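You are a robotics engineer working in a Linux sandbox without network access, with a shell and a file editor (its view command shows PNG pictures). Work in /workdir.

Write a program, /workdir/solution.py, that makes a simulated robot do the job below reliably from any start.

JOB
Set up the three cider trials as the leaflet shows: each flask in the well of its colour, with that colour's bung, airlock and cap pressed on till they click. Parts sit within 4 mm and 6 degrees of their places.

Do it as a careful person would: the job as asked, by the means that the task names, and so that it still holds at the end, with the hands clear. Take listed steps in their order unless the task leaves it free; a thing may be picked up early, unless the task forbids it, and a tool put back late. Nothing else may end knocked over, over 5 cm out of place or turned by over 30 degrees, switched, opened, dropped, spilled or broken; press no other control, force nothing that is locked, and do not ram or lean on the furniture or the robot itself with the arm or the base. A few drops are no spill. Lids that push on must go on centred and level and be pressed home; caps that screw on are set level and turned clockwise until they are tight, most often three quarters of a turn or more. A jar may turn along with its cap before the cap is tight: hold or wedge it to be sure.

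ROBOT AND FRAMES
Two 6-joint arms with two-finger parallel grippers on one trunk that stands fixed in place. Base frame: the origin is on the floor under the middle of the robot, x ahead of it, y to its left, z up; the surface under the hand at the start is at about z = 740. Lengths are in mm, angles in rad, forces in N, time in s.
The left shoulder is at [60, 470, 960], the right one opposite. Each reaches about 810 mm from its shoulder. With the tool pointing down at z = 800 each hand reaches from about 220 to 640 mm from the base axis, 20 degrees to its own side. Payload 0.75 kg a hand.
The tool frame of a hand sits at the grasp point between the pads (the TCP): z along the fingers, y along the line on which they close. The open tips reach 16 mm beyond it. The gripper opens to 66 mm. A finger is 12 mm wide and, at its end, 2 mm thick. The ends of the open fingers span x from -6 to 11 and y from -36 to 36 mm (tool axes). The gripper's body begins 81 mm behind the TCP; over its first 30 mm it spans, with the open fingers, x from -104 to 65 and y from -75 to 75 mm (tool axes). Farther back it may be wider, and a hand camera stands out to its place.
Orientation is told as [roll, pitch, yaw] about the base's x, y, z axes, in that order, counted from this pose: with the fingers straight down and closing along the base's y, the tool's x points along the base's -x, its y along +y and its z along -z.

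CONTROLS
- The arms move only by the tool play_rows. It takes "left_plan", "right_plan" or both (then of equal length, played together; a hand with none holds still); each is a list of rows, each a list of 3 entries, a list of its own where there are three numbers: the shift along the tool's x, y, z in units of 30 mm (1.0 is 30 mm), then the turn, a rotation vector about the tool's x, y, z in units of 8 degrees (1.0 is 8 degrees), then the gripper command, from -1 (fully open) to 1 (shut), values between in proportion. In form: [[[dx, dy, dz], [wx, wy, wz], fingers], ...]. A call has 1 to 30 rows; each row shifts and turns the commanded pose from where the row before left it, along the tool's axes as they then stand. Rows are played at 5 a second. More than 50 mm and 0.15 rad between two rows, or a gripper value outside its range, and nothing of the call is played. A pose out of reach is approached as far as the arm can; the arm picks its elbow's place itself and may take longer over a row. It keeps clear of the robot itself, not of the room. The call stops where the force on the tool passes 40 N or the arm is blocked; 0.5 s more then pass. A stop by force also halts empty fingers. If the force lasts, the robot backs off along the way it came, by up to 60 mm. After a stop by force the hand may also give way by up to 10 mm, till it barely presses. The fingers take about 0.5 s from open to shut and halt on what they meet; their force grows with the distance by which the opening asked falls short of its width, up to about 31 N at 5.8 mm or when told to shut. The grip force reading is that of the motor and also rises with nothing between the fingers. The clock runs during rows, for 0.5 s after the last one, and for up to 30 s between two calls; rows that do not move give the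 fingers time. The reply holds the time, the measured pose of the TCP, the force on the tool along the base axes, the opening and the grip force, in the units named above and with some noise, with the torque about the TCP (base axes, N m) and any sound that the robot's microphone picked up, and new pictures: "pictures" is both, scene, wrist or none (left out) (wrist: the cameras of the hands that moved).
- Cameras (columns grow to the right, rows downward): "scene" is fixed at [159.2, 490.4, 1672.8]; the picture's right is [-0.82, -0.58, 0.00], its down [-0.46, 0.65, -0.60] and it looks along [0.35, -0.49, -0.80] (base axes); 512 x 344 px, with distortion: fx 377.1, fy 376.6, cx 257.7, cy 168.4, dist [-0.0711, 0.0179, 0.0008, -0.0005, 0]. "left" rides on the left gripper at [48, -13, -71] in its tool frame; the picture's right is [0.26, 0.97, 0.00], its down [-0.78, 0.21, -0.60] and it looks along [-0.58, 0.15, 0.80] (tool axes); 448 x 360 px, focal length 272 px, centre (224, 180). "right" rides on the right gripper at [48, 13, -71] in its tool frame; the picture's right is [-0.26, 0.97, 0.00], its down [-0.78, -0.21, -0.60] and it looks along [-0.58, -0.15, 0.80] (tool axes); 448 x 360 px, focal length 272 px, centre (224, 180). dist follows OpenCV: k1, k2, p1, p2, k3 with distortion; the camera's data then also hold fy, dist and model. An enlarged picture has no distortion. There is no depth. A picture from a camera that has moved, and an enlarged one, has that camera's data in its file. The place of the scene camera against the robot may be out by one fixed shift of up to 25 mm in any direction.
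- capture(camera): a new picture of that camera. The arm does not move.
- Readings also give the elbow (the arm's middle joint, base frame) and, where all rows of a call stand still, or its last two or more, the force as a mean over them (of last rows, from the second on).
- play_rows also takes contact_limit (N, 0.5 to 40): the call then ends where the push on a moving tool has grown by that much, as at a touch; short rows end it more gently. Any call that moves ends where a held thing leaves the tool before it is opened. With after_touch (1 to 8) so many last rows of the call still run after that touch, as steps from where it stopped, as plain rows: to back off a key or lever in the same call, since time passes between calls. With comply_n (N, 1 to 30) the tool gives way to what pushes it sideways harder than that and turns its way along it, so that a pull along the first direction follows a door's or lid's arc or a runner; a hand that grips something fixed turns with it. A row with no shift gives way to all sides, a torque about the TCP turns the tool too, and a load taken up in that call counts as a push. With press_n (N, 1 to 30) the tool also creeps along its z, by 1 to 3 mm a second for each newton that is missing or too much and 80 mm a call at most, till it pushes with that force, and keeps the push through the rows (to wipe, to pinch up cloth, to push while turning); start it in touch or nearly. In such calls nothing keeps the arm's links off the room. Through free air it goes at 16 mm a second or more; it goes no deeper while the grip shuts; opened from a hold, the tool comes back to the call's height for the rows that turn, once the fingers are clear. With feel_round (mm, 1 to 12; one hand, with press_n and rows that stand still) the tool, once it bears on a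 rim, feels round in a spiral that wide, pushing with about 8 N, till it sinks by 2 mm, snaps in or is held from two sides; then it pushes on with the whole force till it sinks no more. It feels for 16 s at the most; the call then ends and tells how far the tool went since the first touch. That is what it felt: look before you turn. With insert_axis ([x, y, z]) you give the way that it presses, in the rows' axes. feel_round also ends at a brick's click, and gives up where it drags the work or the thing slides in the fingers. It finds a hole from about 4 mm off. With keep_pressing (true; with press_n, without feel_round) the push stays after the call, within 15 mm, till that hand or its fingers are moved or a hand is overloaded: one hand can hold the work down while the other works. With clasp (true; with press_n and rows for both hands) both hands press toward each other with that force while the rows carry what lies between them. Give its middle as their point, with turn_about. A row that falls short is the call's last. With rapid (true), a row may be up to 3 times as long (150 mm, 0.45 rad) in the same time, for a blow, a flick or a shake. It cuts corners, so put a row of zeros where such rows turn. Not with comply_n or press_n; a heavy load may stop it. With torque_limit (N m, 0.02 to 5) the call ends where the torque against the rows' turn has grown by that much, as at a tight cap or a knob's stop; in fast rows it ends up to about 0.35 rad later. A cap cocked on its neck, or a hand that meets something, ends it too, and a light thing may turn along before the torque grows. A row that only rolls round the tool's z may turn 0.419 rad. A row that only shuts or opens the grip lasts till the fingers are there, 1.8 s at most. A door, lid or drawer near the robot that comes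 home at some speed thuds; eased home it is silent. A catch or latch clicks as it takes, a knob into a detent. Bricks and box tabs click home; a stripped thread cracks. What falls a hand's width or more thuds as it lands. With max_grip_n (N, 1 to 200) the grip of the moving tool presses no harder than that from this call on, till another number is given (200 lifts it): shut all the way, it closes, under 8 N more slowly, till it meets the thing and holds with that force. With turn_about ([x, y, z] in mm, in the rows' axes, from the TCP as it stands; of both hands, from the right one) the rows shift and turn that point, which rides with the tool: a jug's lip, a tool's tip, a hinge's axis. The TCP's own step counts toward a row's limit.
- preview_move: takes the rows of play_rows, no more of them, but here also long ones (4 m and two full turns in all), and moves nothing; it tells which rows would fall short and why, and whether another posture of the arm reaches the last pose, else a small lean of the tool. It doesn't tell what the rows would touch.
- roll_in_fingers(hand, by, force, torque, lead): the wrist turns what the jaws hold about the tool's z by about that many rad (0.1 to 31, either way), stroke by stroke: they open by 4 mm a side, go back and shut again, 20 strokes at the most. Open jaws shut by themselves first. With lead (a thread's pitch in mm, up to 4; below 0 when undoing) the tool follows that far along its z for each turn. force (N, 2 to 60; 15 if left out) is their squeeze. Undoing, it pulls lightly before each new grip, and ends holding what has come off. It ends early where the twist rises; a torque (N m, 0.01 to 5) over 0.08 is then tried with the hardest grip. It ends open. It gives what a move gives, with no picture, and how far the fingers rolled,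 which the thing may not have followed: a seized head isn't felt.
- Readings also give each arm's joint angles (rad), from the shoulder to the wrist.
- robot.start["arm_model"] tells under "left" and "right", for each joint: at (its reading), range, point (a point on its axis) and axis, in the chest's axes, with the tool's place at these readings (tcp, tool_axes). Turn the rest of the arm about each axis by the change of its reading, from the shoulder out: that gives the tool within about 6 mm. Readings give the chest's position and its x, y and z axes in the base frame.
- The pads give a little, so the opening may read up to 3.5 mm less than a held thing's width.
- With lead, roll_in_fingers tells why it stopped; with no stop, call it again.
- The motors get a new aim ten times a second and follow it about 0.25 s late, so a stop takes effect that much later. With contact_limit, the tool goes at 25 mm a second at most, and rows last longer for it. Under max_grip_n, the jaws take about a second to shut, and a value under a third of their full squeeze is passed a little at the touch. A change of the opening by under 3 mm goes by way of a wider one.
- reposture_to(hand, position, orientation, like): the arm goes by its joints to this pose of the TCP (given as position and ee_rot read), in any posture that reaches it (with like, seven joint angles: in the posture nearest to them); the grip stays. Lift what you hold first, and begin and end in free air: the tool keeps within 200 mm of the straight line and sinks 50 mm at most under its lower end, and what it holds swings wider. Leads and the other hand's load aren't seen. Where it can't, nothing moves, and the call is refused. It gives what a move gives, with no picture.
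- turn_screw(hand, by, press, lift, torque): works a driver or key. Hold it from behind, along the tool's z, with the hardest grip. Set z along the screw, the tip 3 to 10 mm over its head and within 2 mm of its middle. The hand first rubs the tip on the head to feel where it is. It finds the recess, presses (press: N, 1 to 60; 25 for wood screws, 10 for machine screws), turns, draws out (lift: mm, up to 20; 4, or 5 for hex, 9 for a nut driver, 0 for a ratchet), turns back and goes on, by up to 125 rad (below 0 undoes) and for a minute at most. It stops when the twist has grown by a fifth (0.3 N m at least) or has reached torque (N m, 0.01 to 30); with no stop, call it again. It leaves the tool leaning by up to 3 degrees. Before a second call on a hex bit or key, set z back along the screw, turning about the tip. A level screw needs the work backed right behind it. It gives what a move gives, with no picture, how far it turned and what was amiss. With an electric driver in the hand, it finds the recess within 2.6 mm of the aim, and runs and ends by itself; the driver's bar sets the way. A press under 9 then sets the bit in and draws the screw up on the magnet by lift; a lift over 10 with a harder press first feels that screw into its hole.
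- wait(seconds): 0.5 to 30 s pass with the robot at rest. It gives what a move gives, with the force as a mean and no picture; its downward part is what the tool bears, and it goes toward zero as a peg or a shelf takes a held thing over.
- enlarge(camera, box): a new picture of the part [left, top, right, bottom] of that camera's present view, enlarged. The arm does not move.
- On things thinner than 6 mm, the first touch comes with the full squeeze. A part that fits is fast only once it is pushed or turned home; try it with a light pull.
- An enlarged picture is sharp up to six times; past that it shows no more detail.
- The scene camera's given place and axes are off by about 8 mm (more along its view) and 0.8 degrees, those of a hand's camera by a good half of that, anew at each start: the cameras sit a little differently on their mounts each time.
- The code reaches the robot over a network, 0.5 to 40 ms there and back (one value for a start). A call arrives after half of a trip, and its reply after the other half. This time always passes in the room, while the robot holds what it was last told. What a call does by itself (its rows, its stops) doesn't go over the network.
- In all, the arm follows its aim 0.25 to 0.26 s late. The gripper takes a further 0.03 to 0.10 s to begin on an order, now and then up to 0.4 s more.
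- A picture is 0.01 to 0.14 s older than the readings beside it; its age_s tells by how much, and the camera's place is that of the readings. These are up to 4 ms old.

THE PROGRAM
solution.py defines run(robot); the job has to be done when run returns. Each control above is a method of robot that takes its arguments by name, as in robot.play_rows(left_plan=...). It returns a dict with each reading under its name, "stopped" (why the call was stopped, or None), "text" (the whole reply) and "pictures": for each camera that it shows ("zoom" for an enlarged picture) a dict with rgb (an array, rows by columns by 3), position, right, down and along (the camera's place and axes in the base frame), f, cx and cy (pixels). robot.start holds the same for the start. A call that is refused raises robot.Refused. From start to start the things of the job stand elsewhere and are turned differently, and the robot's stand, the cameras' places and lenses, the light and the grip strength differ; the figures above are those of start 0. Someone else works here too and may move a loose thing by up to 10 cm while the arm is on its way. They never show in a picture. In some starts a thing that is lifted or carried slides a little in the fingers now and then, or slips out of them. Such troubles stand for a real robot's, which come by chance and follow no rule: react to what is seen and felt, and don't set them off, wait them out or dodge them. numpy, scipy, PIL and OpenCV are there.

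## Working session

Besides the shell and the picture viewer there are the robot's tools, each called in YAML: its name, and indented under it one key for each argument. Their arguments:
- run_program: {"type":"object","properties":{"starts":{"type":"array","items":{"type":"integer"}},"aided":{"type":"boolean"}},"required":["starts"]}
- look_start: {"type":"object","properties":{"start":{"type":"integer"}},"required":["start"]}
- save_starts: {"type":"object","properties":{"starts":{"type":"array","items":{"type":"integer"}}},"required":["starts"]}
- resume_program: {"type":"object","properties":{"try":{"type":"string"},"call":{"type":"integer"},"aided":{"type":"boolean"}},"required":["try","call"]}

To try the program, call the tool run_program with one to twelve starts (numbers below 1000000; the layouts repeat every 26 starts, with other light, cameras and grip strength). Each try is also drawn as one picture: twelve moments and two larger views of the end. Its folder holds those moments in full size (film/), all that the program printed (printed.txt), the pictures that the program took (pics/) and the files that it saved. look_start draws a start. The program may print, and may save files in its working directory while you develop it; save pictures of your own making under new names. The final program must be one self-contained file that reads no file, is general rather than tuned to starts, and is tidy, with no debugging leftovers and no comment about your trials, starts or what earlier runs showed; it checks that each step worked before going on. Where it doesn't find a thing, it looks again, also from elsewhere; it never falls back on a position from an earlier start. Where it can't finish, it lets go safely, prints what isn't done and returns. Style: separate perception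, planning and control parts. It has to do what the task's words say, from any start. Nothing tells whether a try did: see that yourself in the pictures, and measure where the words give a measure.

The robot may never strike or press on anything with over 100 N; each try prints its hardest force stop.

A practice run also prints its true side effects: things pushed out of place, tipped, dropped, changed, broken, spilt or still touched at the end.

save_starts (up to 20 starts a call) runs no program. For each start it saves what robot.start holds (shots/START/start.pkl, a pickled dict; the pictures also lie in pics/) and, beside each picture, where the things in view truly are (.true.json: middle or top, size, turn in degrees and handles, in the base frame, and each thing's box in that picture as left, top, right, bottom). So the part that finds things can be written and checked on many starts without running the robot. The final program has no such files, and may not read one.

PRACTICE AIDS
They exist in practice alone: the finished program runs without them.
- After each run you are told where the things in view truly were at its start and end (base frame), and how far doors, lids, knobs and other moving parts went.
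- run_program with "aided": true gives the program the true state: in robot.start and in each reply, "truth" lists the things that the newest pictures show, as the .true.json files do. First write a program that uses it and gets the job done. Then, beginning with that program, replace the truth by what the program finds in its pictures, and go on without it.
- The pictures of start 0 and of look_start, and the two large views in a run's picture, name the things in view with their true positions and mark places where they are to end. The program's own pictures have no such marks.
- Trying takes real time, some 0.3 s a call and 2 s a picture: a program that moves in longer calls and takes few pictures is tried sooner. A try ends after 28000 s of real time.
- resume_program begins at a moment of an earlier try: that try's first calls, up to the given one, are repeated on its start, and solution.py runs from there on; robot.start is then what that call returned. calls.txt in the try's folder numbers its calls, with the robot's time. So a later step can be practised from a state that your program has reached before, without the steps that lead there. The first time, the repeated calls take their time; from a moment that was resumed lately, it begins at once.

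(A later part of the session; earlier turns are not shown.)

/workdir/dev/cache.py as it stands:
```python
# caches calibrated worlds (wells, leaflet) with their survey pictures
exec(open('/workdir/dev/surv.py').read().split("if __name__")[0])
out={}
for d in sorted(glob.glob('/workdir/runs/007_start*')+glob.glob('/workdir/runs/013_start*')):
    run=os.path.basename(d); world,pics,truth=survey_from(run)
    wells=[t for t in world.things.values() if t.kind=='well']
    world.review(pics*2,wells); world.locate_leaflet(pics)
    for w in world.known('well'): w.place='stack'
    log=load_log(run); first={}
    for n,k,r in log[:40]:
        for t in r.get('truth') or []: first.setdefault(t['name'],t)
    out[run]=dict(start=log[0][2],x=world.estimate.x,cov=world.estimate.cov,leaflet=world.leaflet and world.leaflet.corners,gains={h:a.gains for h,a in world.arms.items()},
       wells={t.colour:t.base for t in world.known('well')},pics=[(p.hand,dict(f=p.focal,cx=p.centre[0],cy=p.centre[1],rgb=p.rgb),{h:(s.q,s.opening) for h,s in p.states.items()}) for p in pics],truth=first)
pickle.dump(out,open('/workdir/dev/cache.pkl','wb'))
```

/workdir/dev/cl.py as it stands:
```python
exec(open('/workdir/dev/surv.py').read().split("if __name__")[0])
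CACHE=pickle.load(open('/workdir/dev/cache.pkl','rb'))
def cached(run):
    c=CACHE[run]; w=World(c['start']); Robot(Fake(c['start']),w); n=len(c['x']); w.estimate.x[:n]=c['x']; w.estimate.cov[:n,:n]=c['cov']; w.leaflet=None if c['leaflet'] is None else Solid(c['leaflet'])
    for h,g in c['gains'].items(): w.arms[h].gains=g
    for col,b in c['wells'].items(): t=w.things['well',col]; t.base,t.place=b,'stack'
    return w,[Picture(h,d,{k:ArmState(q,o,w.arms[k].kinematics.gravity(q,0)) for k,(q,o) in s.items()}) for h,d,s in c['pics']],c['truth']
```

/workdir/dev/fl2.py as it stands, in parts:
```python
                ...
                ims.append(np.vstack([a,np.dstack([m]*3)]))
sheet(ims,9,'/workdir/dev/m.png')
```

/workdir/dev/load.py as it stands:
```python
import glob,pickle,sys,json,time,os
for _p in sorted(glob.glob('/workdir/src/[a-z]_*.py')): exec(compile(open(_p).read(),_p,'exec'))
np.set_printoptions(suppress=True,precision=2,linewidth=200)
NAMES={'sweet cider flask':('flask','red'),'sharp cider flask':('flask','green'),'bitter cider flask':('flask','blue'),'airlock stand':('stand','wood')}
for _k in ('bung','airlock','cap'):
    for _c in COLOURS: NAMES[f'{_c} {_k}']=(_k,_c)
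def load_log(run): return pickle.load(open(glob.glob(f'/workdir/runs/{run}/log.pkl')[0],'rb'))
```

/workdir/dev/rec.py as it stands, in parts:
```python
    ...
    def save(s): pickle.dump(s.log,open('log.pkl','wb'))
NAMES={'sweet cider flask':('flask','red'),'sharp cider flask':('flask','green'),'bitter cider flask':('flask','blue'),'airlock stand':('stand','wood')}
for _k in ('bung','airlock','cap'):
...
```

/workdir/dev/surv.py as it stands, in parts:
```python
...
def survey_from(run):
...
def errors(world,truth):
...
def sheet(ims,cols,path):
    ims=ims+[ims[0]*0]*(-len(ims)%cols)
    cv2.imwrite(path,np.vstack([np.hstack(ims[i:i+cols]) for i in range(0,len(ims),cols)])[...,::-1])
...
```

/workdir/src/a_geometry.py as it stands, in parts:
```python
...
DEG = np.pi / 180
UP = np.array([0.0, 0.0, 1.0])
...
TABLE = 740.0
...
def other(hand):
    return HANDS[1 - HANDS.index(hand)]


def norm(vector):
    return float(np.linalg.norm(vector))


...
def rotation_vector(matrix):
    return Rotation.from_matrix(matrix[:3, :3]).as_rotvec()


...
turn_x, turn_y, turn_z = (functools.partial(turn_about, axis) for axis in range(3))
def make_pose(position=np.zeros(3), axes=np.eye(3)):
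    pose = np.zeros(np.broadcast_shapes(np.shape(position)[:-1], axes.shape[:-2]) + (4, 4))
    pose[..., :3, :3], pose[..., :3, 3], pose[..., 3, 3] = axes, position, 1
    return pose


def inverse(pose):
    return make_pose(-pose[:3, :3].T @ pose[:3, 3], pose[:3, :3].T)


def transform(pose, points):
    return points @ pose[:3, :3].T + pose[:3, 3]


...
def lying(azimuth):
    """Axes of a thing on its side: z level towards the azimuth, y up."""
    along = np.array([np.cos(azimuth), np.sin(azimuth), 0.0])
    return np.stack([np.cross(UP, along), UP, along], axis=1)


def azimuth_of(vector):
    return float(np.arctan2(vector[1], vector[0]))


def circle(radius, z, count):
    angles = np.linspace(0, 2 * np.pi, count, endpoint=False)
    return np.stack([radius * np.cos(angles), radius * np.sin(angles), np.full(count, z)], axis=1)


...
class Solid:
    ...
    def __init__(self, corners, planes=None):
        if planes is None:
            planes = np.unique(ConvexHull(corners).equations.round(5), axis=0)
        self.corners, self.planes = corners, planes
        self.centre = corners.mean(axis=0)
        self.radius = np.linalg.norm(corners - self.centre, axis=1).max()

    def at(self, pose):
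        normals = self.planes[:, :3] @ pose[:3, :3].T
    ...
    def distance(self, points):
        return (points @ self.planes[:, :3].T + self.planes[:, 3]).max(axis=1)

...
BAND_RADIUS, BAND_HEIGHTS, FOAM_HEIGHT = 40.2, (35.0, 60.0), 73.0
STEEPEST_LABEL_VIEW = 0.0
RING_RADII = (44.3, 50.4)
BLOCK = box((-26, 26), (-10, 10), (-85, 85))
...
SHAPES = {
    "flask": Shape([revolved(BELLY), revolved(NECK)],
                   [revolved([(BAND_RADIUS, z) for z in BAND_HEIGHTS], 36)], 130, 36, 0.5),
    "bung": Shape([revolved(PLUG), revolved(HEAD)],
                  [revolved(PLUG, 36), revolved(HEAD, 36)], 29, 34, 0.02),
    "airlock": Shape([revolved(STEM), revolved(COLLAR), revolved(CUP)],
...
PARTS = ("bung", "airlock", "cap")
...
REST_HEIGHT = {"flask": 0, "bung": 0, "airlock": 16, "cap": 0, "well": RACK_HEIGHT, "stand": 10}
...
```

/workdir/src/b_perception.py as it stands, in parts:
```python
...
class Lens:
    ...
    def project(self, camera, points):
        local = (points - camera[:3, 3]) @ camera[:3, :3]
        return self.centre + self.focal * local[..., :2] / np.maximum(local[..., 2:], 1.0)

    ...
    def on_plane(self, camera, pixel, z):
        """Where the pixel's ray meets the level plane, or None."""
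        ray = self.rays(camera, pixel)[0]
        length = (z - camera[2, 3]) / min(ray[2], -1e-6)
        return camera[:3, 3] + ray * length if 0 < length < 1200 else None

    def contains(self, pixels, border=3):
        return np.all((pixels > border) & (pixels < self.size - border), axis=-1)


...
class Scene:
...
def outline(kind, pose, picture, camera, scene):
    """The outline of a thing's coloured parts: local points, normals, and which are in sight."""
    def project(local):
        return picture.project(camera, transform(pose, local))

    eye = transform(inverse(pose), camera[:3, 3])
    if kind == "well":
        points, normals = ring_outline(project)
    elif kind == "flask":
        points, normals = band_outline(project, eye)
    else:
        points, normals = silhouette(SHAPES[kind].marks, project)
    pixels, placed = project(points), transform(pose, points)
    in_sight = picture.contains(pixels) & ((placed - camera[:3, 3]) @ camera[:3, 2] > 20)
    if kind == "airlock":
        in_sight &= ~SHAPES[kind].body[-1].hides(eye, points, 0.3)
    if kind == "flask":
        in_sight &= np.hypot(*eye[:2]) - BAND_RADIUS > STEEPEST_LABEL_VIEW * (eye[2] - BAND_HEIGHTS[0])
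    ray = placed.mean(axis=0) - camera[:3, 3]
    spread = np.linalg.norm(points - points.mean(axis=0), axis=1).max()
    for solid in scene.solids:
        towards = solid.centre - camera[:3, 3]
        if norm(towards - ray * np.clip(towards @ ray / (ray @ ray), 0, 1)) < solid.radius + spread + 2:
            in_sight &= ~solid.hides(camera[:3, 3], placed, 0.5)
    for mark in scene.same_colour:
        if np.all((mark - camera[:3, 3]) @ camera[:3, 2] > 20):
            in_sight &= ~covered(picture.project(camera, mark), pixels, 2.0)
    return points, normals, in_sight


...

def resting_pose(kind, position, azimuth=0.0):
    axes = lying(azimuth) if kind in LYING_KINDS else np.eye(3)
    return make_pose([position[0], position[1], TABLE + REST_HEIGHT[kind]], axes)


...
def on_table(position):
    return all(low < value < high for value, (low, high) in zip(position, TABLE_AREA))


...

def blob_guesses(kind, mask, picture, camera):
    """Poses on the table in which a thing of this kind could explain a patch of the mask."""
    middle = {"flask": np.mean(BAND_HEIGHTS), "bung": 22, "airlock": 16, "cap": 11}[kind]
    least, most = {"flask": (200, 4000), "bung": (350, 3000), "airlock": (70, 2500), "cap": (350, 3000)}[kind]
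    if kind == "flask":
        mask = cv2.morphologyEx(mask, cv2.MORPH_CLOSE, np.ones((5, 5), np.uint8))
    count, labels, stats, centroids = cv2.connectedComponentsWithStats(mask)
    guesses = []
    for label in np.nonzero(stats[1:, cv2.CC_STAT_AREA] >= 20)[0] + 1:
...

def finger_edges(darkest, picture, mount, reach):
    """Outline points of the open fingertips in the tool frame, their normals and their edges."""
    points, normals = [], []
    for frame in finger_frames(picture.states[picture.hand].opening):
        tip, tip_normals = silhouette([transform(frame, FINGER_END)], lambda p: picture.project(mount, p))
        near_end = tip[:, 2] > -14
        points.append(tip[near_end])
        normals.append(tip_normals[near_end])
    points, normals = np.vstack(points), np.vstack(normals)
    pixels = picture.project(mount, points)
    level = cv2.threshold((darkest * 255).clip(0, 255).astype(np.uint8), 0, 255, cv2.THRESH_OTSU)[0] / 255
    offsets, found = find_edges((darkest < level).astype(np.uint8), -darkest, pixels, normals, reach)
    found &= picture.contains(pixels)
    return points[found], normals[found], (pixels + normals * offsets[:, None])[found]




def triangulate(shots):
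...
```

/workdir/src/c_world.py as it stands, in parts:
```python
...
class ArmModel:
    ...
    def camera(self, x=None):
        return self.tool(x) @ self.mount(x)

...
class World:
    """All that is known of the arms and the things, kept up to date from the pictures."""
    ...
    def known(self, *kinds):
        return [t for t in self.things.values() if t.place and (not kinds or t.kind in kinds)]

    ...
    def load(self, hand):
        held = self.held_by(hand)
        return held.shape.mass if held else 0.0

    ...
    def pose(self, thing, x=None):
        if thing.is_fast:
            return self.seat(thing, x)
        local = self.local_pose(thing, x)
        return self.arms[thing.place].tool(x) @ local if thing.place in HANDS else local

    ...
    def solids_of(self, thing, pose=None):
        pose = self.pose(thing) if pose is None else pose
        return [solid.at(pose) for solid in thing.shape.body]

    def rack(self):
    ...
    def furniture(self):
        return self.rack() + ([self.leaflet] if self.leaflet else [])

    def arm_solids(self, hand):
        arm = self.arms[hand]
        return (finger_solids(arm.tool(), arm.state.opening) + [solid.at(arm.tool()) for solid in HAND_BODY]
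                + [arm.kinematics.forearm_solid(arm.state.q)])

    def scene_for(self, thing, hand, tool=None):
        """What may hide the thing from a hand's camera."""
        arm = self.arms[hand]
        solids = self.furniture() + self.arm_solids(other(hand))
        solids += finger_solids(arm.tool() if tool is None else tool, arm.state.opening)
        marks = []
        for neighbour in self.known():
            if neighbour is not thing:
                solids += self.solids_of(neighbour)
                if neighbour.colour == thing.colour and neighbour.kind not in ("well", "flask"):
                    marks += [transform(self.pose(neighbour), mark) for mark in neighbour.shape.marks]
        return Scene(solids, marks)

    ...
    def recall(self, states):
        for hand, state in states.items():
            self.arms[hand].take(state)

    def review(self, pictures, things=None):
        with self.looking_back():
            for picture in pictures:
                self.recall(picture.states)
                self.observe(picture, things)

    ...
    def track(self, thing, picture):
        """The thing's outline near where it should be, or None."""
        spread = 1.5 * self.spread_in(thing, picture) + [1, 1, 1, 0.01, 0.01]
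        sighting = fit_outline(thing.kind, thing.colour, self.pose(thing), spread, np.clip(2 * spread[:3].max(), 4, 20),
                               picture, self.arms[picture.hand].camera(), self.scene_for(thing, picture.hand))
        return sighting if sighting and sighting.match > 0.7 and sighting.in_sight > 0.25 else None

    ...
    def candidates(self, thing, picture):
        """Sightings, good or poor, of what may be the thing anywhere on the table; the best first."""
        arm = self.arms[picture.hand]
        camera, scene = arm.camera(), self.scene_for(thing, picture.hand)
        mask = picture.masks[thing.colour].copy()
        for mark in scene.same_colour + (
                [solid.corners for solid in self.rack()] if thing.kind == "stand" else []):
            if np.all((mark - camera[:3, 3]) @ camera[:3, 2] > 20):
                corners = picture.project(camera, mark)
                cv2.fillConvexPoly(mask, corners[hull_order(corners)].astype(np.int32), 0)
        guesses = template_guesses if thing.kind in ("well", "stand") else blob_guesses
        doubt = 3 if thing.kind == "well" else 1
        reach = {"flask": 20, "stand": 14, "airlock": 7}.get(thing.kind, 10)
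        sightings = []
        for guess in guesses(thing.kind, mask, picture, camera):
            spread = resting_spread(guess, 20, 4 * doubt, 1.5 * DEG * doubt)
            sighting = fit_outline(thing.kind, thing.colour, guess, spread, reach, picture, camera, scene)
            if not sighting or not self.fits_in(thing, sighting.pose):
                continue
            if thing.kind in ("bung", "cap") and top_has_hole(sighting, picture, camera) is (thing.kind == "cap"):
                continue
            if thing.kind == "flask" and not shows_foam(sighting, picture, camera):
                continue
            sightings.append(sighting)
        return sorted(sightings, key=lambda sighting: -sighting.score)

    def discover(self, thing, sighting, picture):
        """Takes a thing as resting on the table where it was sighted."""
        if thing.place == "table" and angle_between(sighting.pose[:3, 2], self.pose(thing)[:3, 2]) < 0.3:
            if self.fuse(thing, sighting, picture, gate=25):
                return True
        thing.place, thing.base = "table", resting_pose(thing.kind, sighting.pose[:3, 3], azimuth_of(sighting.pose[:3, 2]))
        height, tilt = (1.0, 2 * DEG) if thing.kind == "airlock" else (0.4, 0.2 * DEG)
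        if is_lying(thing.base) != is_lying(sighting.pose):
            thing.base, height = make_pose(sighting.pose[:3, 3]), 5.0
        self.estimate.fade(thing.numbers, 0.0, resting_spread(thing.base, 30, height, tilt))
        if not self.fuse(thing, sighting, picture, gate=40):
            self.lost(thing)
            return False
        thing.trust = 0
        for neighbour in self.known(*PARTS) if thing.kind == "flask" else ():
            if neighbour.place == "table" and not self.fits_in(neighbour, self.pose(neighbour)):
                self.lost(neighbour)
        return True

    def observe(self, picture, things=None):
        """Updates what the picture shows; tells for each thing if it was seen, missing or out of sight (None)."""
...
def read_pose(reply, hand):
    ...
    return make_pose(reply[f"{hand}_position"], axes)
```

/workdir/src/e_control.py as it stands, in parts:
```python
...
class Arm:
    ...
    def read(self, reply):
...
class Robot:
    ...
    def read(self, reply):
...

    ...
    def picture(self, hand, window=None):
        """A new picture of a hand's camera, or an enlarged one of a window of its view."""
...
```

```bash
cd /workdir && cat > dev/t9.py <<'EOF'
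exec(open('/workdir/dev/surv.py').read().split("if __name__")[0])
world,pics,truth=survey_from('007_start3')
wells=[t for t in world.things.values() if t.kind=='well']
for i,p in enumerate(pics*2):
    world.recall(p.states); r=world.observe(p,wells); print(i%14,p.hand,[(v,t.trust,t.place and world.pose(t)[:2,3].round().tolist()) for t,v in r.items()])
EOF
python dev/t9.py
```

```text
0 left [(None, 0, None), (None, 0, None), (None, 0, None)]
1 left [(None, 0, None), (None, 0, None), (None, 0, None)]
2 left [(None, 0, None), (True, 1, [490.0, 216.0]), (None, 0, None)]
3 left [(None, 0, None), (None, 1, [490.0, 216.0]), (None, 0, None)]
4 left [(True, 1, [505.0, 111.0]), (True, 2, [503.0, 220.0]), (None, 0, None)]
5 left [(True, 2, [506.0, 110.0]), (True, 3, [504.0, 219.0]), (True, 1, [508.0, 1.0])]
6 left [(True, 3, [506.0, 110.0]), (True, 3, [504.0, 220.0]), (True, 2, [508.0, 1.0])]
7 right [(None, 3, [506.0, 110.0]), (None, 3, [504.0, 220.0]), (None, 2, [508.0, 1.0])]
8 right [(None, 3, [506.0, 110.0]), (None, 3, [504.0, 220.0]), (None, 2, [508.0, 1.0])]
9 right [(None, 3, [506.0, 110.0]), (None, 3, [504.0, 220.0]), (None, 2, [508.0, 1.0])]
10 right [(None, 3, [506.0, 110.0]), (None, 3, [504.0, 220.0]), (None, 2, [508.0, 1.0])]
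11 right [(None, 3, [506.0, 110.0]), (None, 3, [504.0, 220.0]), (None, 2, [508.0, 1.0])]
12 right [(True, 3, [500.0, 104.0]), (None, 3, [499.0, 214.0]), (False, 1, [501.0, -5.0])]
13 right [(None, 3, [500.0, 104.0]), (None, 3, [499.0, 214.0]), (False, 0, None)]
0 left [(None, 3, [500.0, 104.0]), (None, 3, [499.0, 214.0]), (None, 0, None)]
1 left [(None, 3, [500.0, 104.0]), (None, 3, [499.0, 214.0]), (None, 0, None)]
2 left [(None, 3, [500.0, 104.0]), (True, 3, [499.0, 214.0]), (None, 0, None)]
3 left [(None, 3, [500.0, 104.0]), (None, 3, [499.0, 214.0]), (None, 0, None)]
4 left [(True, 3, [500.0, 104.0]), (True, 3, [499.0, 214.0]), (None, 0, None)]
5 left [(True, 3, [501.0, 104.0]), (True, 3, [500.0, 214.0]), (True, 1, [501.0, -5.0])]
6 left [(True, 3, [501.0, 104.0]), (True, 3, [500.0, 214.0]), (True, 2, [501.0, -5.0])]
7 right [(None, 3, [501.0, 104.0]), (None, 3, [500.0, 214.0]), (None, 2, [501.0, -5.0])]
8 right [(None, 3, [501.0, 104.0]), (None, 3, [500.0, 214.0]), (None, 2, [501.0, -5.0])]
9 right [(None, 3, [501.0, 104.0]), (None, 3, [500.0, 214.0]), (None, 2, [501.0, -5.0])]
10 right [(None, 3, [501.0, 104.0]), (None, 3, [500.0, 214.0]), (None, 2, [501.0, -5.0])]
11 right [(None, 3, [501.0, 104.0]), (None, 3, [500.0, 214.0]), (None, 2, [501.0, -5.0])]
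12 right [(True, 3, [500.0, 103.0]), (None, 3, [499.0, 213.0]), (False, 1, [500.0, -7.0])]
13 right [(None, 3, [500.0, 103.0]), (None, 3, [499.0, 213.0]), (False, 0, None)]
```

```bash
cd /workdir && cat > dev/ed.py <<'EOF'
class Ed:
    def __init__(s,n): import glob; s.p=glob.glob(f'/workdir/src/{n}_*.py')[0] if len(n)==1 else n; s.s=open(s.p).read()
    def __enter__(s): return s
    def __exit__(s,t,*a):
        if t is None: open(s.p,'w').write(s.s)
    def rep(s,old,new):
        assert s.s.count(old)==1,(s.s.count(old),old); s.s=s.s.replace(old,new)
    def all(s,old,new):
        assert old in s.s,old; s.s=s.s.replace(old,new)
    def between(s,a,b,new):
        i=s.s.index(a); j=s.s.index(b,i) if b else len(s.s); s.s=s.s[:i]+new+s.s[j:]
EOF
python - <<'EOF'
exec(open('/workdir/dev/ed.py').read())
with Ed('a') as e: e.rep('\nSTEEPEST_LABEL_VIEW = 0.0','')
with Ed('b') as e:
    e.rep('''np.hypot(*eye[:2]) - BAND_RADIUS > STEEPEST_LABEL_VIEW * (eye[2] - BAND_HEIGHTS[0])''','''np.arctan2(eye[2] - BAND_HEIGHTS[0], norm(eye[:2]) - BAND_RADIUS) < 68 * DEG''')
    e.rep('''def resting_pose(kind, position, azimuth=0.0):''','''def resting_pose(kind, position, azimuth=0.0, floor=TABLE):''')
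    e.rep('''position[1], TABLE + REST_HEIGHT[kind]], axes)''','''position[1], floor + REST_HEIGHT[kind]], axes)''')
    e.between('def blob_guesses(','def finger_edges','''def blob_guesses(kind, mask, picture, camera, floor=TABLE):
    """Poses on a level floor in which a thing of this kind could explain a patch of the mask."""
    middle = floor + {"flask": np.mean(BAND_HEIGHTS), "bung": 22, "airlock": 16, "cap": 11}[kind]
    least, most = {"flask": (200, 4000), "bung": (350, 3000), "airlock": (70, 2500), "cap": (350, 3000)}[kind]
    if kind == "flask":
        mask = cv2.morphologyEx(mask, cv2.MORPH_CLOSE, np.ones((5, 5), np.uint8))
    count, labels, stats, centroids = cv2.connectedComponentsWithStats(mask)
    guesses = []
    for label in np.nonzero(stats[1:, cv2.CC_STAT_AREA] >= 20)[0] + 1:
        spot = picture.on_plane(camera, centroids[label] + 0.5, middle)
        if spot is None or not on_table(spot):
            continue
        scale = picture.focal / ((spot - camera[:3, 3]) @ camera[:3, 2])
        area = stats[label, cv2.CC_STAT_AREA] / scale ** 2
        if not least < area < most:
            continue
        if kind == "flask":
            away = turn_z(azimuth_of(spot - camera[:3, 3]))
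            guesses += [resting_pose(kind, spot + away @ [28, side, 0]) for side in (0, -22, 22)]
            continue
        depth = cv2.distanceTransform((labels == label).astype(np.uint8), cv2.DIST_L2, 5) / scale
        for _ in range(3):
            row, column = np.unravel_index(depth.argmax(), depth.shape)
            spot = picture.on_plane(camera, [column + 0.5, row + 0.5], middle)
            if spot is None or depth.max() < (3 if kind == "airlock" else 9):
                break
            if kind != "airlock":
                guesses.append(resting_pose(kind, spot, floor=floor))
            elif depth.max() < 13:
                guesses += [resting_pose(kind, spot - 21 * lying(azimuth)[:, 2], azimuth, floor)
                            for azimuth in np.arange(8) * np.pi / 4]
                if floor == TABLE:
                    guesses.append(make_pose(spot - 12 * UP))
            cv2.circle(depth, (int(column), int(row)), int(max(24, 1.6 * depth.max()) * scale), 0, -1)
    return guesses


''')
    e.rep('''    return points[found], normals[found], (pixels + normals * offsets[:, None])[found]



''','''    return points[found], normals[found], (pixels + normals * offsets[:, None])[found]

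''')
    e.rep('guesses.append(make_pose(spot - 12 * UP))','guesses.append(make_pose(picture.on_plane(camera, [column, row], floor + 22) - 18 * UP))')
with Ed('a') as e:
    e.rep('''        self.radius = np.linalg.norm(corners - self.centre, axis=1).max()
''','''        self.radius = np.linalg.norm(corners - self.centre, axis=1).max()
        self.top = corners[:, 2].max()
''')
with Ed('c') as e:
    e.rep('''    def arm_solids(self, hand):''','''    def ledges(self):
        """What a small part may rest on besides the table."""
        return self.rack() + [solid for stand in self.known("stand") for solid in self.solids_of(stand)]

    def floor_under(self, kind, pose):
        """The height of what a thing in that pose seems to rest on."""
        middle = transform(pose, UP * SHAPES[kind].height / 2)
        floors = [ledge.top for ledge in self.ledges() if kind in PARTS
                  and ledge.distance(np.array([[*middle[:2], ledge.top - 1]]))[0] < 8]
        return min([TABLE] + floors, key=lambda floor: abs(floor + REST_HEIGHT[kind] - pose[2, 3]))

    def arm_solids(self, hand):''')
    e.rep('''        solids = self.furniture() + self.arm_solids(other(hand))
''','''        solids = self.arm_solids(other(hand)) + (self.furniture() if thing.kind != "well" else [])
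''')
    e.rep('''        return sighting if sighting and sighting.match > 0.7 and sighting.in_sight > 0.25 else None''',
          '''        least_match = 0.5 if thing.kind == "flask" else 0.7
        return sighting if sighting and sighting.match > least_match and sighting.in_sight > 0.25 else None''')
    e.rep('''        guesses = template_guesses if thing.kind in ("well", "stand") else blob_guesses
''','''        guesses = (template_guesses if thing.kind in ("well", "stand") else blob_guesses)(thing.kind, mask, picture, camera)
        for ledge in self.ledges() if thing.kind in PARTS else ():
            guesses += [guess for guess in blob_guesses(thing.kind, mask, picture, camera, ledge.top)
                        if self.floor_under(thing.kind, guess) == ledge.top]
''')
    e.rep('for guess in guesses(thing.kind, mask, picture, camera):','for guess in guesses:')
    e.rep('''        thing.place, thing.base = "table", resting_pose(thing.kind, sighting.pose[:3, 3], azimuth_of(sighting.pose[:3, 2]))
        height, tilt = (1.0, 2 * DEG) if thing.kind == "airlock" else (0.4, 0.2 * DEG)
''','''        floor = self.floor_under(thing.kind, sighting.pose)
        thing.place = "table"
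        thing.base = resting_pose(thing.kind, sighting.pose[:3, 3], azimuth_of(sighting.pose[:3, 2]), floor)
        height, tilt = (1.0, 2 * DEG) if thing.kind == "airlock" or floor > TABLE else (0.4, 0.2 * DEG)
''')
EOF
python dev/cache.py; cat > dev/pb.py <<'EOF'
# perception bench: what the 14 survey pictures of each cached run yield
exec(open('/workdir/dev/cl.py').read())
for run in (sys.argv[1:] or CACHE):
    t0=time.time(); world,pics,truth=cached(run); world.review(pics)
    print(run,f'{time.time()-t0:.0f}s',len(world.known('well')),errors(world,truth))
EOF
python dev/pb.py
```

```text
007_start0 20s 3 rf:5 gf:5 blue flask:MISSING rb:6 ra:8@-178 rc:6 gb:7 ga:5@0 gc:8 bb:6 ba:5@-0 bc:7 ws:7
007_start12 16s 3 rf:5 gf:6 bf:5 rb:4 ra:5@1 rc:4 gb:4 ga:5@0 gc:5 bb:5 blue airlock:MISSING bc:5 ws:4
007_start13 19s 3 red flask:MISSING gf:5 bf:5 rb:4 ra:3@-0 rc:3 gb:4 ga:4@0 gc:3 bb:2 ba:4@180 bc:3 ws:4
007_start16 11s 3 rf:8 gf:11 blue flask:MISSING rb:1 ra:7@-2 rc:5 gb:6 ga:4@-0 gc:6 bb:4 ba:6@0 bc:8 ws:5
007_start17 13s 3 red flask:MISSING green flask:MISSING bf:4 rb:3 ra:2@0 rc:3 gb:3 ga:3@-1 gc:2 bb:3 ba:3@-0 bc:3 ws:3
007_start2 14s 3 rf:4 gf:4 blue flask:MISSING rb:5 ra:6@-1 rc:5 gb:5 ga:5@-0 gc:4 bb:4 ba:4@1 bc:3 ws:6
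007_start20 15s 3 red flask:MISSING gf:2 bf:3 rb:5 ra:5@-0 rc:6 gb:3 ga:5@1 gc:3 bb:5 ba:7@180 bc:4 ws:6
007_start23 13s 3 red flask:MISSING gf:3 blue flask:MISSING rb:1 ra:2@0 rc:2 gb:2 ga:4@-1 gc:2 bb:3 ba:1@0 bc:2 ws:3
007_start3 14s 3 red flask:MISSING gf:8 blue flask:MISSING rb:2 ra:4@-1 rc:7 gb:8 ga:6@1 gc:2 bb:6 ba:5@1 bc:2 ws:7
007_start5 16s 3 rf:4 gf:6 blue flask:MISSING rb:8 ra:9@0 rc:6 gb:10 ga:8@1 gc:7 bb:9 ba:10@1 bc:9 ws:9
007_start8 13s 3 red flask:MISSING green flask:MISSING bf:2 rb:3 ra:4@0 rc:5 gb:3 ga:4@1 gc:1 bb:3 ba:7@-0 bc:3 ws:4
007_start9 20s 3 rf:7 gf:6 blue flask:MISSING rb:8 ra:7@-178 rc:8 gb:8 ga:8@-180 gc:8 bb:8 ba:6@-1 bc:7 ws:7
013_start1 16s 3 rf:7 gf:7 bf:5 rb:12 ra:9@1 rc:12 gb:10 ga:11@0 gc:9 bb:10 ba:9@1 bc:9 ws:11
013_start14 11s 3 rf:4 gf:4 bf:3 rb:7 ra:5@-0 rc:6 gb:6 ga:6@1 gc:4 bb:6 ba:6@1 bc:4 ws:7
013_start4 15s 3 rf:1 gf:0 bf:3 rb:0 ra:1@0 rc:1 gb:1 ga:3@-0 gc:1 bb:1 blue airlock:MISSING bc:1 wood stand:MISSING
013_start7 13s 3 rf:2 gf:3 bf:2 rb:2 ra:1@0 rc:3 gb:2 ga:1@-0 gc:2 bb:3 ba:2@-1 bc:1 ws:2
```

```bash
cd /workdir && cat > dev/t9.py <<'EOF'
exec(open('/workdir/dev/cl.py').read())
ims=[]
for run,names in (('013_start4',['airlock stand']),('007_start12',['blue airlock'])):
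  w,pics,truth=cached(run); w.review(pics)
  for n in names:
    th=w.things[NAMES[n]]; c=np.array(truth[n]['centre'])
    for i,p in enumerate(pics):
        w.recall(p.states); cam=w.arms[p.hand].camera(); u,v=p.project(cam,c); d=(c-cam[:3,3])@cam[:3,2]
        if not p.contains(np.array([u,v])) or d<0: continue
        print(run,i,[(round(c.match,2),round(c.in_sight,2),round(c.swelling,2),c.pose[:3,3].round().tolist(),c.pose[:3,2].round(1).tolist()) for c in w.candidates(th,p)[:3]])
        k=240/(p.focal/d*(220 if 'stand' in n else 130)); M=np.array([[k,0,120-k*u],[0,k,120-k*v]])
        a=cv2.warpAffine(np.clip(p.rgb*w.arms[p.hand].gains,0,255).astype(np.uint8),M,(240,240),flags=cv2.INTER_CUBIC); m=cv2.warpAffine(p.masks[th.colour]*255,M,(240,240),flags=cv2.INTER_NEAREST)
        cv2.putText(a,str(i),(5,20),0,0.7,(255,255,0),2); ims.append(np.vstack([a,np.dstack([m]*3)]))
sheet(ims,6,'/workdir/dev/m.png')
EOF
python dev/t9.py
```

```text
013_start4 0 [(np.float64(0.83), np.float64(1.0), np.float64(0.05), [586.0, 282.0, 750.0], [0.0, 1.0, 0.0])]
013_start4 3 [(np.float64(0.78), np.float64(1.0), np.float64(0.34), [587.0, 280.0, 749.0], [-0.0, 1.0, 0.0])]
013_start4 5 [(np.float64(0.57), np.float64(0.66), np.float64(0.14), [586.0, 240.0, 750.0], [-0.0, 1.0, 0.0])]
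013_start4 8 [(np.float64(0.81), np.float64(1.0), np.float64(0.01), [585.0, 281.0, 749.0], [0.0, 1.0, -0.0])]
013_start4 9 [(np.float64(0.77), np.float64(0.55), np.float64(-0.08), [582.0, 278.0, 751.0], [0.0, 1.0, -0.0])]
013_start4 12 []
007_start12 3 [(np.float64(0.53), np.float64(0.77), np.float64(-1.11), [558.0, 30.0, 785.0], [-0.5, -0.9, -0.0]), (np.float64(0.46), np.float64(0.8), np.float64(-1.14), [559.0, 29.0, 786.0], [-0.6, -0.8, -0.0]), (np.float64(0.42), np.float64(0.83), np.float64(-0.65), [528.0, 4.0, 786.0], [0.9, 0.4, -0.0])]
007_start12 4 []
007_start12 5 []
007_start12 6 [(np.float64(0.33), np.float64(0.8), np.float64(-2.19), [542.0, -4.0, 786.0], [0.8, 0.6, -0.0]), (np.float64(0.33), np.float64(0.8), np.float64(-2.43), [544.0, -7.0, 786.0], [0.7, 0.8, 0.0])]
007_start12 10 [(np.float64(0.55), np.float64(0.82), np.float64(-1.22), [570.0, 52.0, 755.0], [-0.8, 0.6, -0.0]), (np.float64(0.53), np.float64(0.8), np.float64(-1.07), [569.0, 51.0, 756.0], [-0.8, 0.6, -0.0]), (np.float64(0.5), np.float64(0.83), np.float64(-1.04), [531.0, 68.0, 755.0], [1.0, -0.2, -0.0])]
007_start12 11 []
007_start12 12 [(np.float64(0.36), np.float64(0.78), np.float64(-3.62), [564.0, 46.0, 785.0], [0.1, -1.0, -0.0])]
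007_start12 13 [(np.float64(0.39), np.float64(0.82), np.float64(-2.5), [589.0, 57.0, 755.0], [-0.7, 0.7, -0.0]), (np.float64(0.36), np.float64(0.79), np.float64(-2.4), [591.0, 64.0, 754.0], [-0.9, 0.5, 0.0])]
```

View /workdir/dev/m.png

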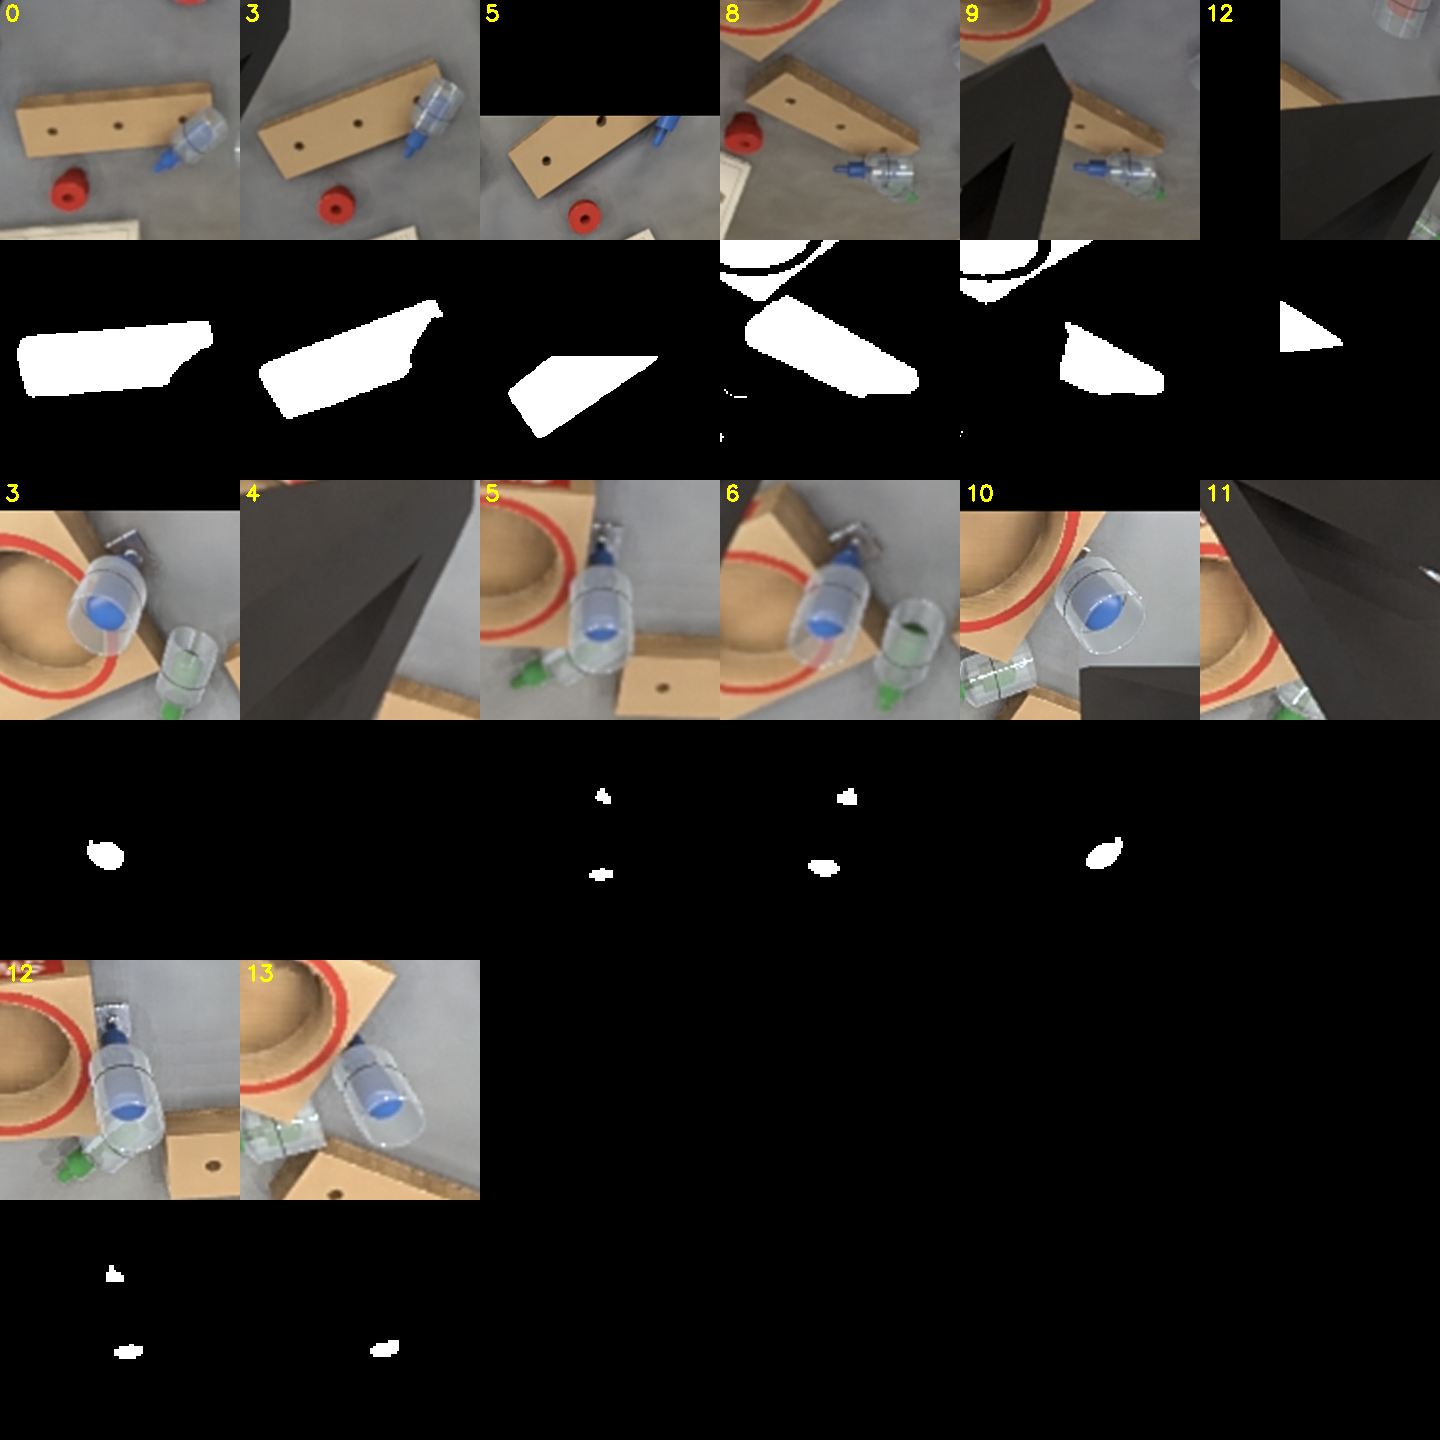

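```bash
cd /workdir && ls runs/013_start4/pics | head -8; ls runs/013_start4/pics | wc -l; cat dev/pic.py; head -c 600 runs/013_start4/calls.txt; du -sh runs; df -h /workdir | tail -1; free -m; python - <<'EOF'
import pickle,cv2,numpy as np,glob
log=pickle.load(open('/workdir/runs/013_start7/log.pkl','rb'))
for i,(n,k,r) in enumerate(log):
    if n=='enlarge':
        f=glob.glob(f'/workdir/runs/013_start7/pics/{i:03d}_*.png'); print(i,f, np.abs(cv2.imread(f[0])[...,::-1].astype(int)-r['pictures']['zoom']['rgb']).max() if f else None); break
print([ (k,type(v).__name__) for k,v in r.items()])
from collections import Counter
log=pickle.load(open('/workdir/runs/013_start4/log.pkl','rb')); print(Counter(n for n,_,_ in log), sum(len(k.get('left_plan',k.get('right_plan',[]))) for n,k,_ in log), [r['clock'] for _,_,r in log if 'clock' in r][-1])
EOF
```

```text
000_left.json
000_left.png
000_right.json
000_right.png
000_scene.json
000_scene.png
007_left.json
007_left.png
490
# pic.py run out cols call... : montage of the pictures of those calls
import sys,pickle,numpy as np,cv2
log=pickle.load(open(f'/workdir/runs/{sys.argv[1]}/log.pkl','rb')); cols=int(sys.argv[2]); ims=[]
for c in map(int,sys.argv[3:]):
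    p=log[c][2].get('pictures') or {}
    for k,v in p.items():
        im=cv2.resize(np.ascontiguousarray(v['rgb'][...,::-1]),(448,360)); cv2.putText(im,f'{c} {log[c][1].get("camera")}',(4,14),0,0.5,(0,255,255)); ims.append(im)
while len(ims)%cols: ims.append(np.zeros_like(ims[0]))
cv2.imwrite('/workdir/dev/m.png',np.vstack([np.hstack(ims[i:i+cols]) for i in range(0,len(ims),cols)]))
1 0.8 s play_rows
2 3.3 s play_rows
3 4.0 s play_rows
4 7.4 s play_rows
5 12.1 s play_rows
6 12.1 s capture
7 14.8 s play_rows
8 14.8 s capture
9 17.2 s play_rows
10 17.3 s capture
11 20.5 s play_rows
12 20.5 s capture
13 23.9 s play_rows
14 24.0 s capture
15 26.8 s play_rows
16 26.8 s capture
17 28.3 s play_rows
18 28.3 s capture
19 30.4 s play_rows
20 30.4 s capture
21 34.0 s play_rows
22 34.0 s capture
23 35.3 s play_rows
24 35.3 s capture
25 38.1 s play_rows
26 38.1 s capture
27 41.0 s play_rows
28 41.0 s capture
29 55.6 s play_rows
30 55.6 s capture
31 60.0 s play_rows
32 60.0 s capture
3749M	runs
/dev/vda        252G  2.4G   79G   3% /
               total        used        free      shared  buff/cache   available
Mem:            3984         349        3459          13         397        3635
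Swap:              0           0           0
35 ['/workdir/runs/013_start7/pics/035_right.png'] 212
[('stopped', 'NoneType'), ('text', 'str'), ('3.10 times; it has an f, cx and cy of its own', 'str'), ('truth', 'list'), ('pictures', 'dict')]
Counter({'play_rows': 437, 'capture': 127, 'enlarge': 115, 'start': 1}) 2757 1048.7
```

```bash
cd /workdir && cat > dev/t9.py <<'EOF'
exec(open('/workdir/dev/load.py').read())
log=load_log('013_start4'); w=World(log[0][2]); last=None; D=[]
for i,(n,k,r) in enumerate(log):
    if 'left_position' in r: last=r
    if n in('capture','enlarge'):
        if i<8 or i==34: print(n,list(r),r['text'][:300],{a:b for a,b in list(r['pictures'].values())[0].items() if a!='rgb'})
        h=k['camera']; d=list(r['pictures'].values())[0]; T=read_pose(last,h)@w.arms[h].nominal_mount
        D.append(norm(T[:3,3]-d['position']))
print(np.percentile(D,[50,75,90,99,100]))
im=cv2.imread('/workdir/runs/013_start4/pics/007_left.png')[...,::-1]; print(np.abs(im.astype(int)-log[6][2]['pictures']['left']['rgb']).max())
print(sorted(os.listdir('/workdir/runs/013_start4/pics'))[6:60:2]); print([(i,n) for i,(n,k,r) in enumerate(log[:60]) if n in('capture','enlarge')])
EOF
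python dev/t9.py
```

```text
capture ['stopped', 'text', 'taken', 'truth', 'pictures'] taken {'position': array([ 290.8,  379. , 1137.1]), 'right': array([0.08, 0.99, 0.07]), 'down': array([ 0.93, -0.1 ,  0.37]), 'along': array([ 0.37,  0.03, -0.93]), 'f': 271.6, 'cx': 224.0, 'cy': 180.0, 'age_s': 0.034}
[0.99 1.25 1.51 1.91 2.33]
0
['007_left.json', '010_left.json', '012_left.json', '015_left.json', '017_left.json', '020_left.json', '022_right.json', '024_right.json', '027_right.json', '029_right.json', '031_right.json', '034_right.json', '037_left.json', '039_right.json', '040_zoom.json', '043_left.json', '046_right.json', '047_zoom.json', '049_right.json', '055_left.json', '056_zoom.json', '058_right.json', '062_left.json', '063_zoom.json', '064_zoom.json', '067_left.json', '070_left.json']
[(6, 'capture'), (8, 'capture'), (10, 'capture'), (12, 'capture'), (14, 'capture'), (16, 'capture'), (18, 'capture'), (20, 'capture'), (22, 'capture'), (24, 'capture'), (26, 'capture'), (28, 'capture'), (30, 'capture'), (32, 'capture'), (33, 'enlarge'), (35, 'capture'), (37, 'capture'), (38, 'enlarge'), (40, 'capture'), (44, 'capture'), (45, 'enlarge'), (47, 'capture'), (50, 'capture'), (51, 'enlarge'), (52, 'enlarge'), (54, 'capture'), (56, 'capture'), (57, 'enlarge'), (59, 'capture')]
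```

```bash
cd /workdir && cat > dev/t9.py <<'EOF'
exec(open('/workdir/dev/load.py').read())
log=load_log('013_start4'); w=World(log[0][2]); last=None; D=[]
for i,(n,k,r) in enumerate(log[:330]):
    if 'left_position' in r: last=r
    if n in('capture','enlarge') and (i>280 or i<30):
        h=k['camera']; d=list(r['pictures'].values())[0]; P=read_pose(last,h); T=P@w.arms[h].nominal_mount
        C=make_pose(d['position'],np.column_stack([d['right'],d['down'],d['along']]))
        nxt=next(x[2] for x in log[i:] if 'left_position' in x[2])
        print(i,n,h,(d['position']-T[:3,3]),P[:3,:3].T@(d['position']-T[:3,3]),rotation_vector(C@inverse(T))/DEG if n=='capture' else '',d.get('age_s'))
print(repr(d['right'].tolist()))
EOF
python dev/t9.py
```

```text
6 capture left [ 0.33 -0.25  0.32] [-0.3  -0.13 -0.41] [0.01 0.03 0.07] 0.034
8 capture left [ 0.59  0.51 -0.08] [0.17 0.76 0.07] [0.02 0.08 0.  ] 0.03
10 capture left [ 0.81  0.21 -0.44] [-0.07  0.79  0.52] [0.02 0.11 0.03] 0.032
12 capture left [0.54 0.16 0.16] [-0.28  0.45 -0.24] [0.05 0.08 0.07] 0.025
14 capture left [ 1.    0.61 -0.03] [ 0.55  1.03 -0.02] [0.02 0.1  0.05] 0.037
16 capture left [0.88 0.37 0.2 ] [-0.27  0.92 -0.18] [0.03 0.07 0.05] 0.051
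18 capture right [-0.31  0.15 -0.51] [0.15 0.17 0.57] [0.02 0.04 0.04] 0.046
20 capture right [-0.27  0.25 -0.51] [0.12 0.26 0.56] [0.07 0.05 0.02] 0.031
22 capture right [-0.94  0.41  0.02] [ 0.05  1.02 -0.06] [ 0.05  0.04 -0.01] 0.022
24 capture right [-0.94  0.3   0.23] [-0.06  0.98 -0.23] [ 0.03 -0.01 -0.05] 0.033
26 capture right [-0.26  0.57 -0.02] [-0.05  0.62  0.05] [ 0.01  0.02 -0.01] 0.047
28 capture right [-1.29 -0.01 -0.64] [0.14 1.25 0.69] [ 0.08  0.06 -0.03] 0.052
287 capture left [ 0.1   0.19 -0.82] [0.55 0.19 0.61] [-0.06  0.06  0.02] 0.022
288 enlarge left [ 0.1   0.19 -0.82] [0.55 0.19 0.61]  0.04
290 capture left [ 0.32  0.4  -0.18] [0.15 0.5  0.13] [0.01 0.08 0.04] 0.022
291 enlarge left [ 0.32  0.4  -0.18] [0.15 0.5  0.13]  0.03
293 enlarge left [ 0.35  0.07 -0.5 ] [0.09 0.29 0.53]  0.045
298 enlarge left [ 0.15  0.38 -0.32] [0.32 0.36 0.2 ]  0.032
304 capture right [-1.52  0.39  0.16] [ 0.05  1.57 -0.14] [-0.01  0.02 -0.02] 0.028
305 enlarge right [-1.62  0.39  0.16] [ 0.08  1.67 -0.15]  0.029
306 enlarge right [-1.62  0.39  0.16] [ 0.08  1.67 -0.15]  0.045
309 capture right [-1.01  0.46 -0.05] [0.03 1.11 0.07] [ 0.01 -0.04 -0.03] 0.042
311 capture right [-1.13  0.47 -0.17] [0.11 1.22 0.17] [-0.   -0.03  0.04] 0.02
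317 enlarge right [-0.43  0.68 -0.11] [-0.09  0.79  0.17]  0.045
320 capture left [ 0.54  0.42 -0.29] [0.18 0.67 0.25] [-0.03  0.12  0.01] 0.021
321 enlarge left [ 0.54  0.42 -0.29] [0.18 0.67 0.25]  0.028
323 capture left [-0.13 -0.27 -0.31] [ 0.26 -0.27  0.21] [-0.    0.05  0.02] 0.021
324 enlarge left [-0.13 -0.07 -1.11] [ 0.66 -0.08  0.9 ]  0.019
326 enlarge left [-0.13 -0.3  -0.39] [ 0.29 -0.31  0.27]  0.028
[-0.1856, 0.9761, -0.1132]
```

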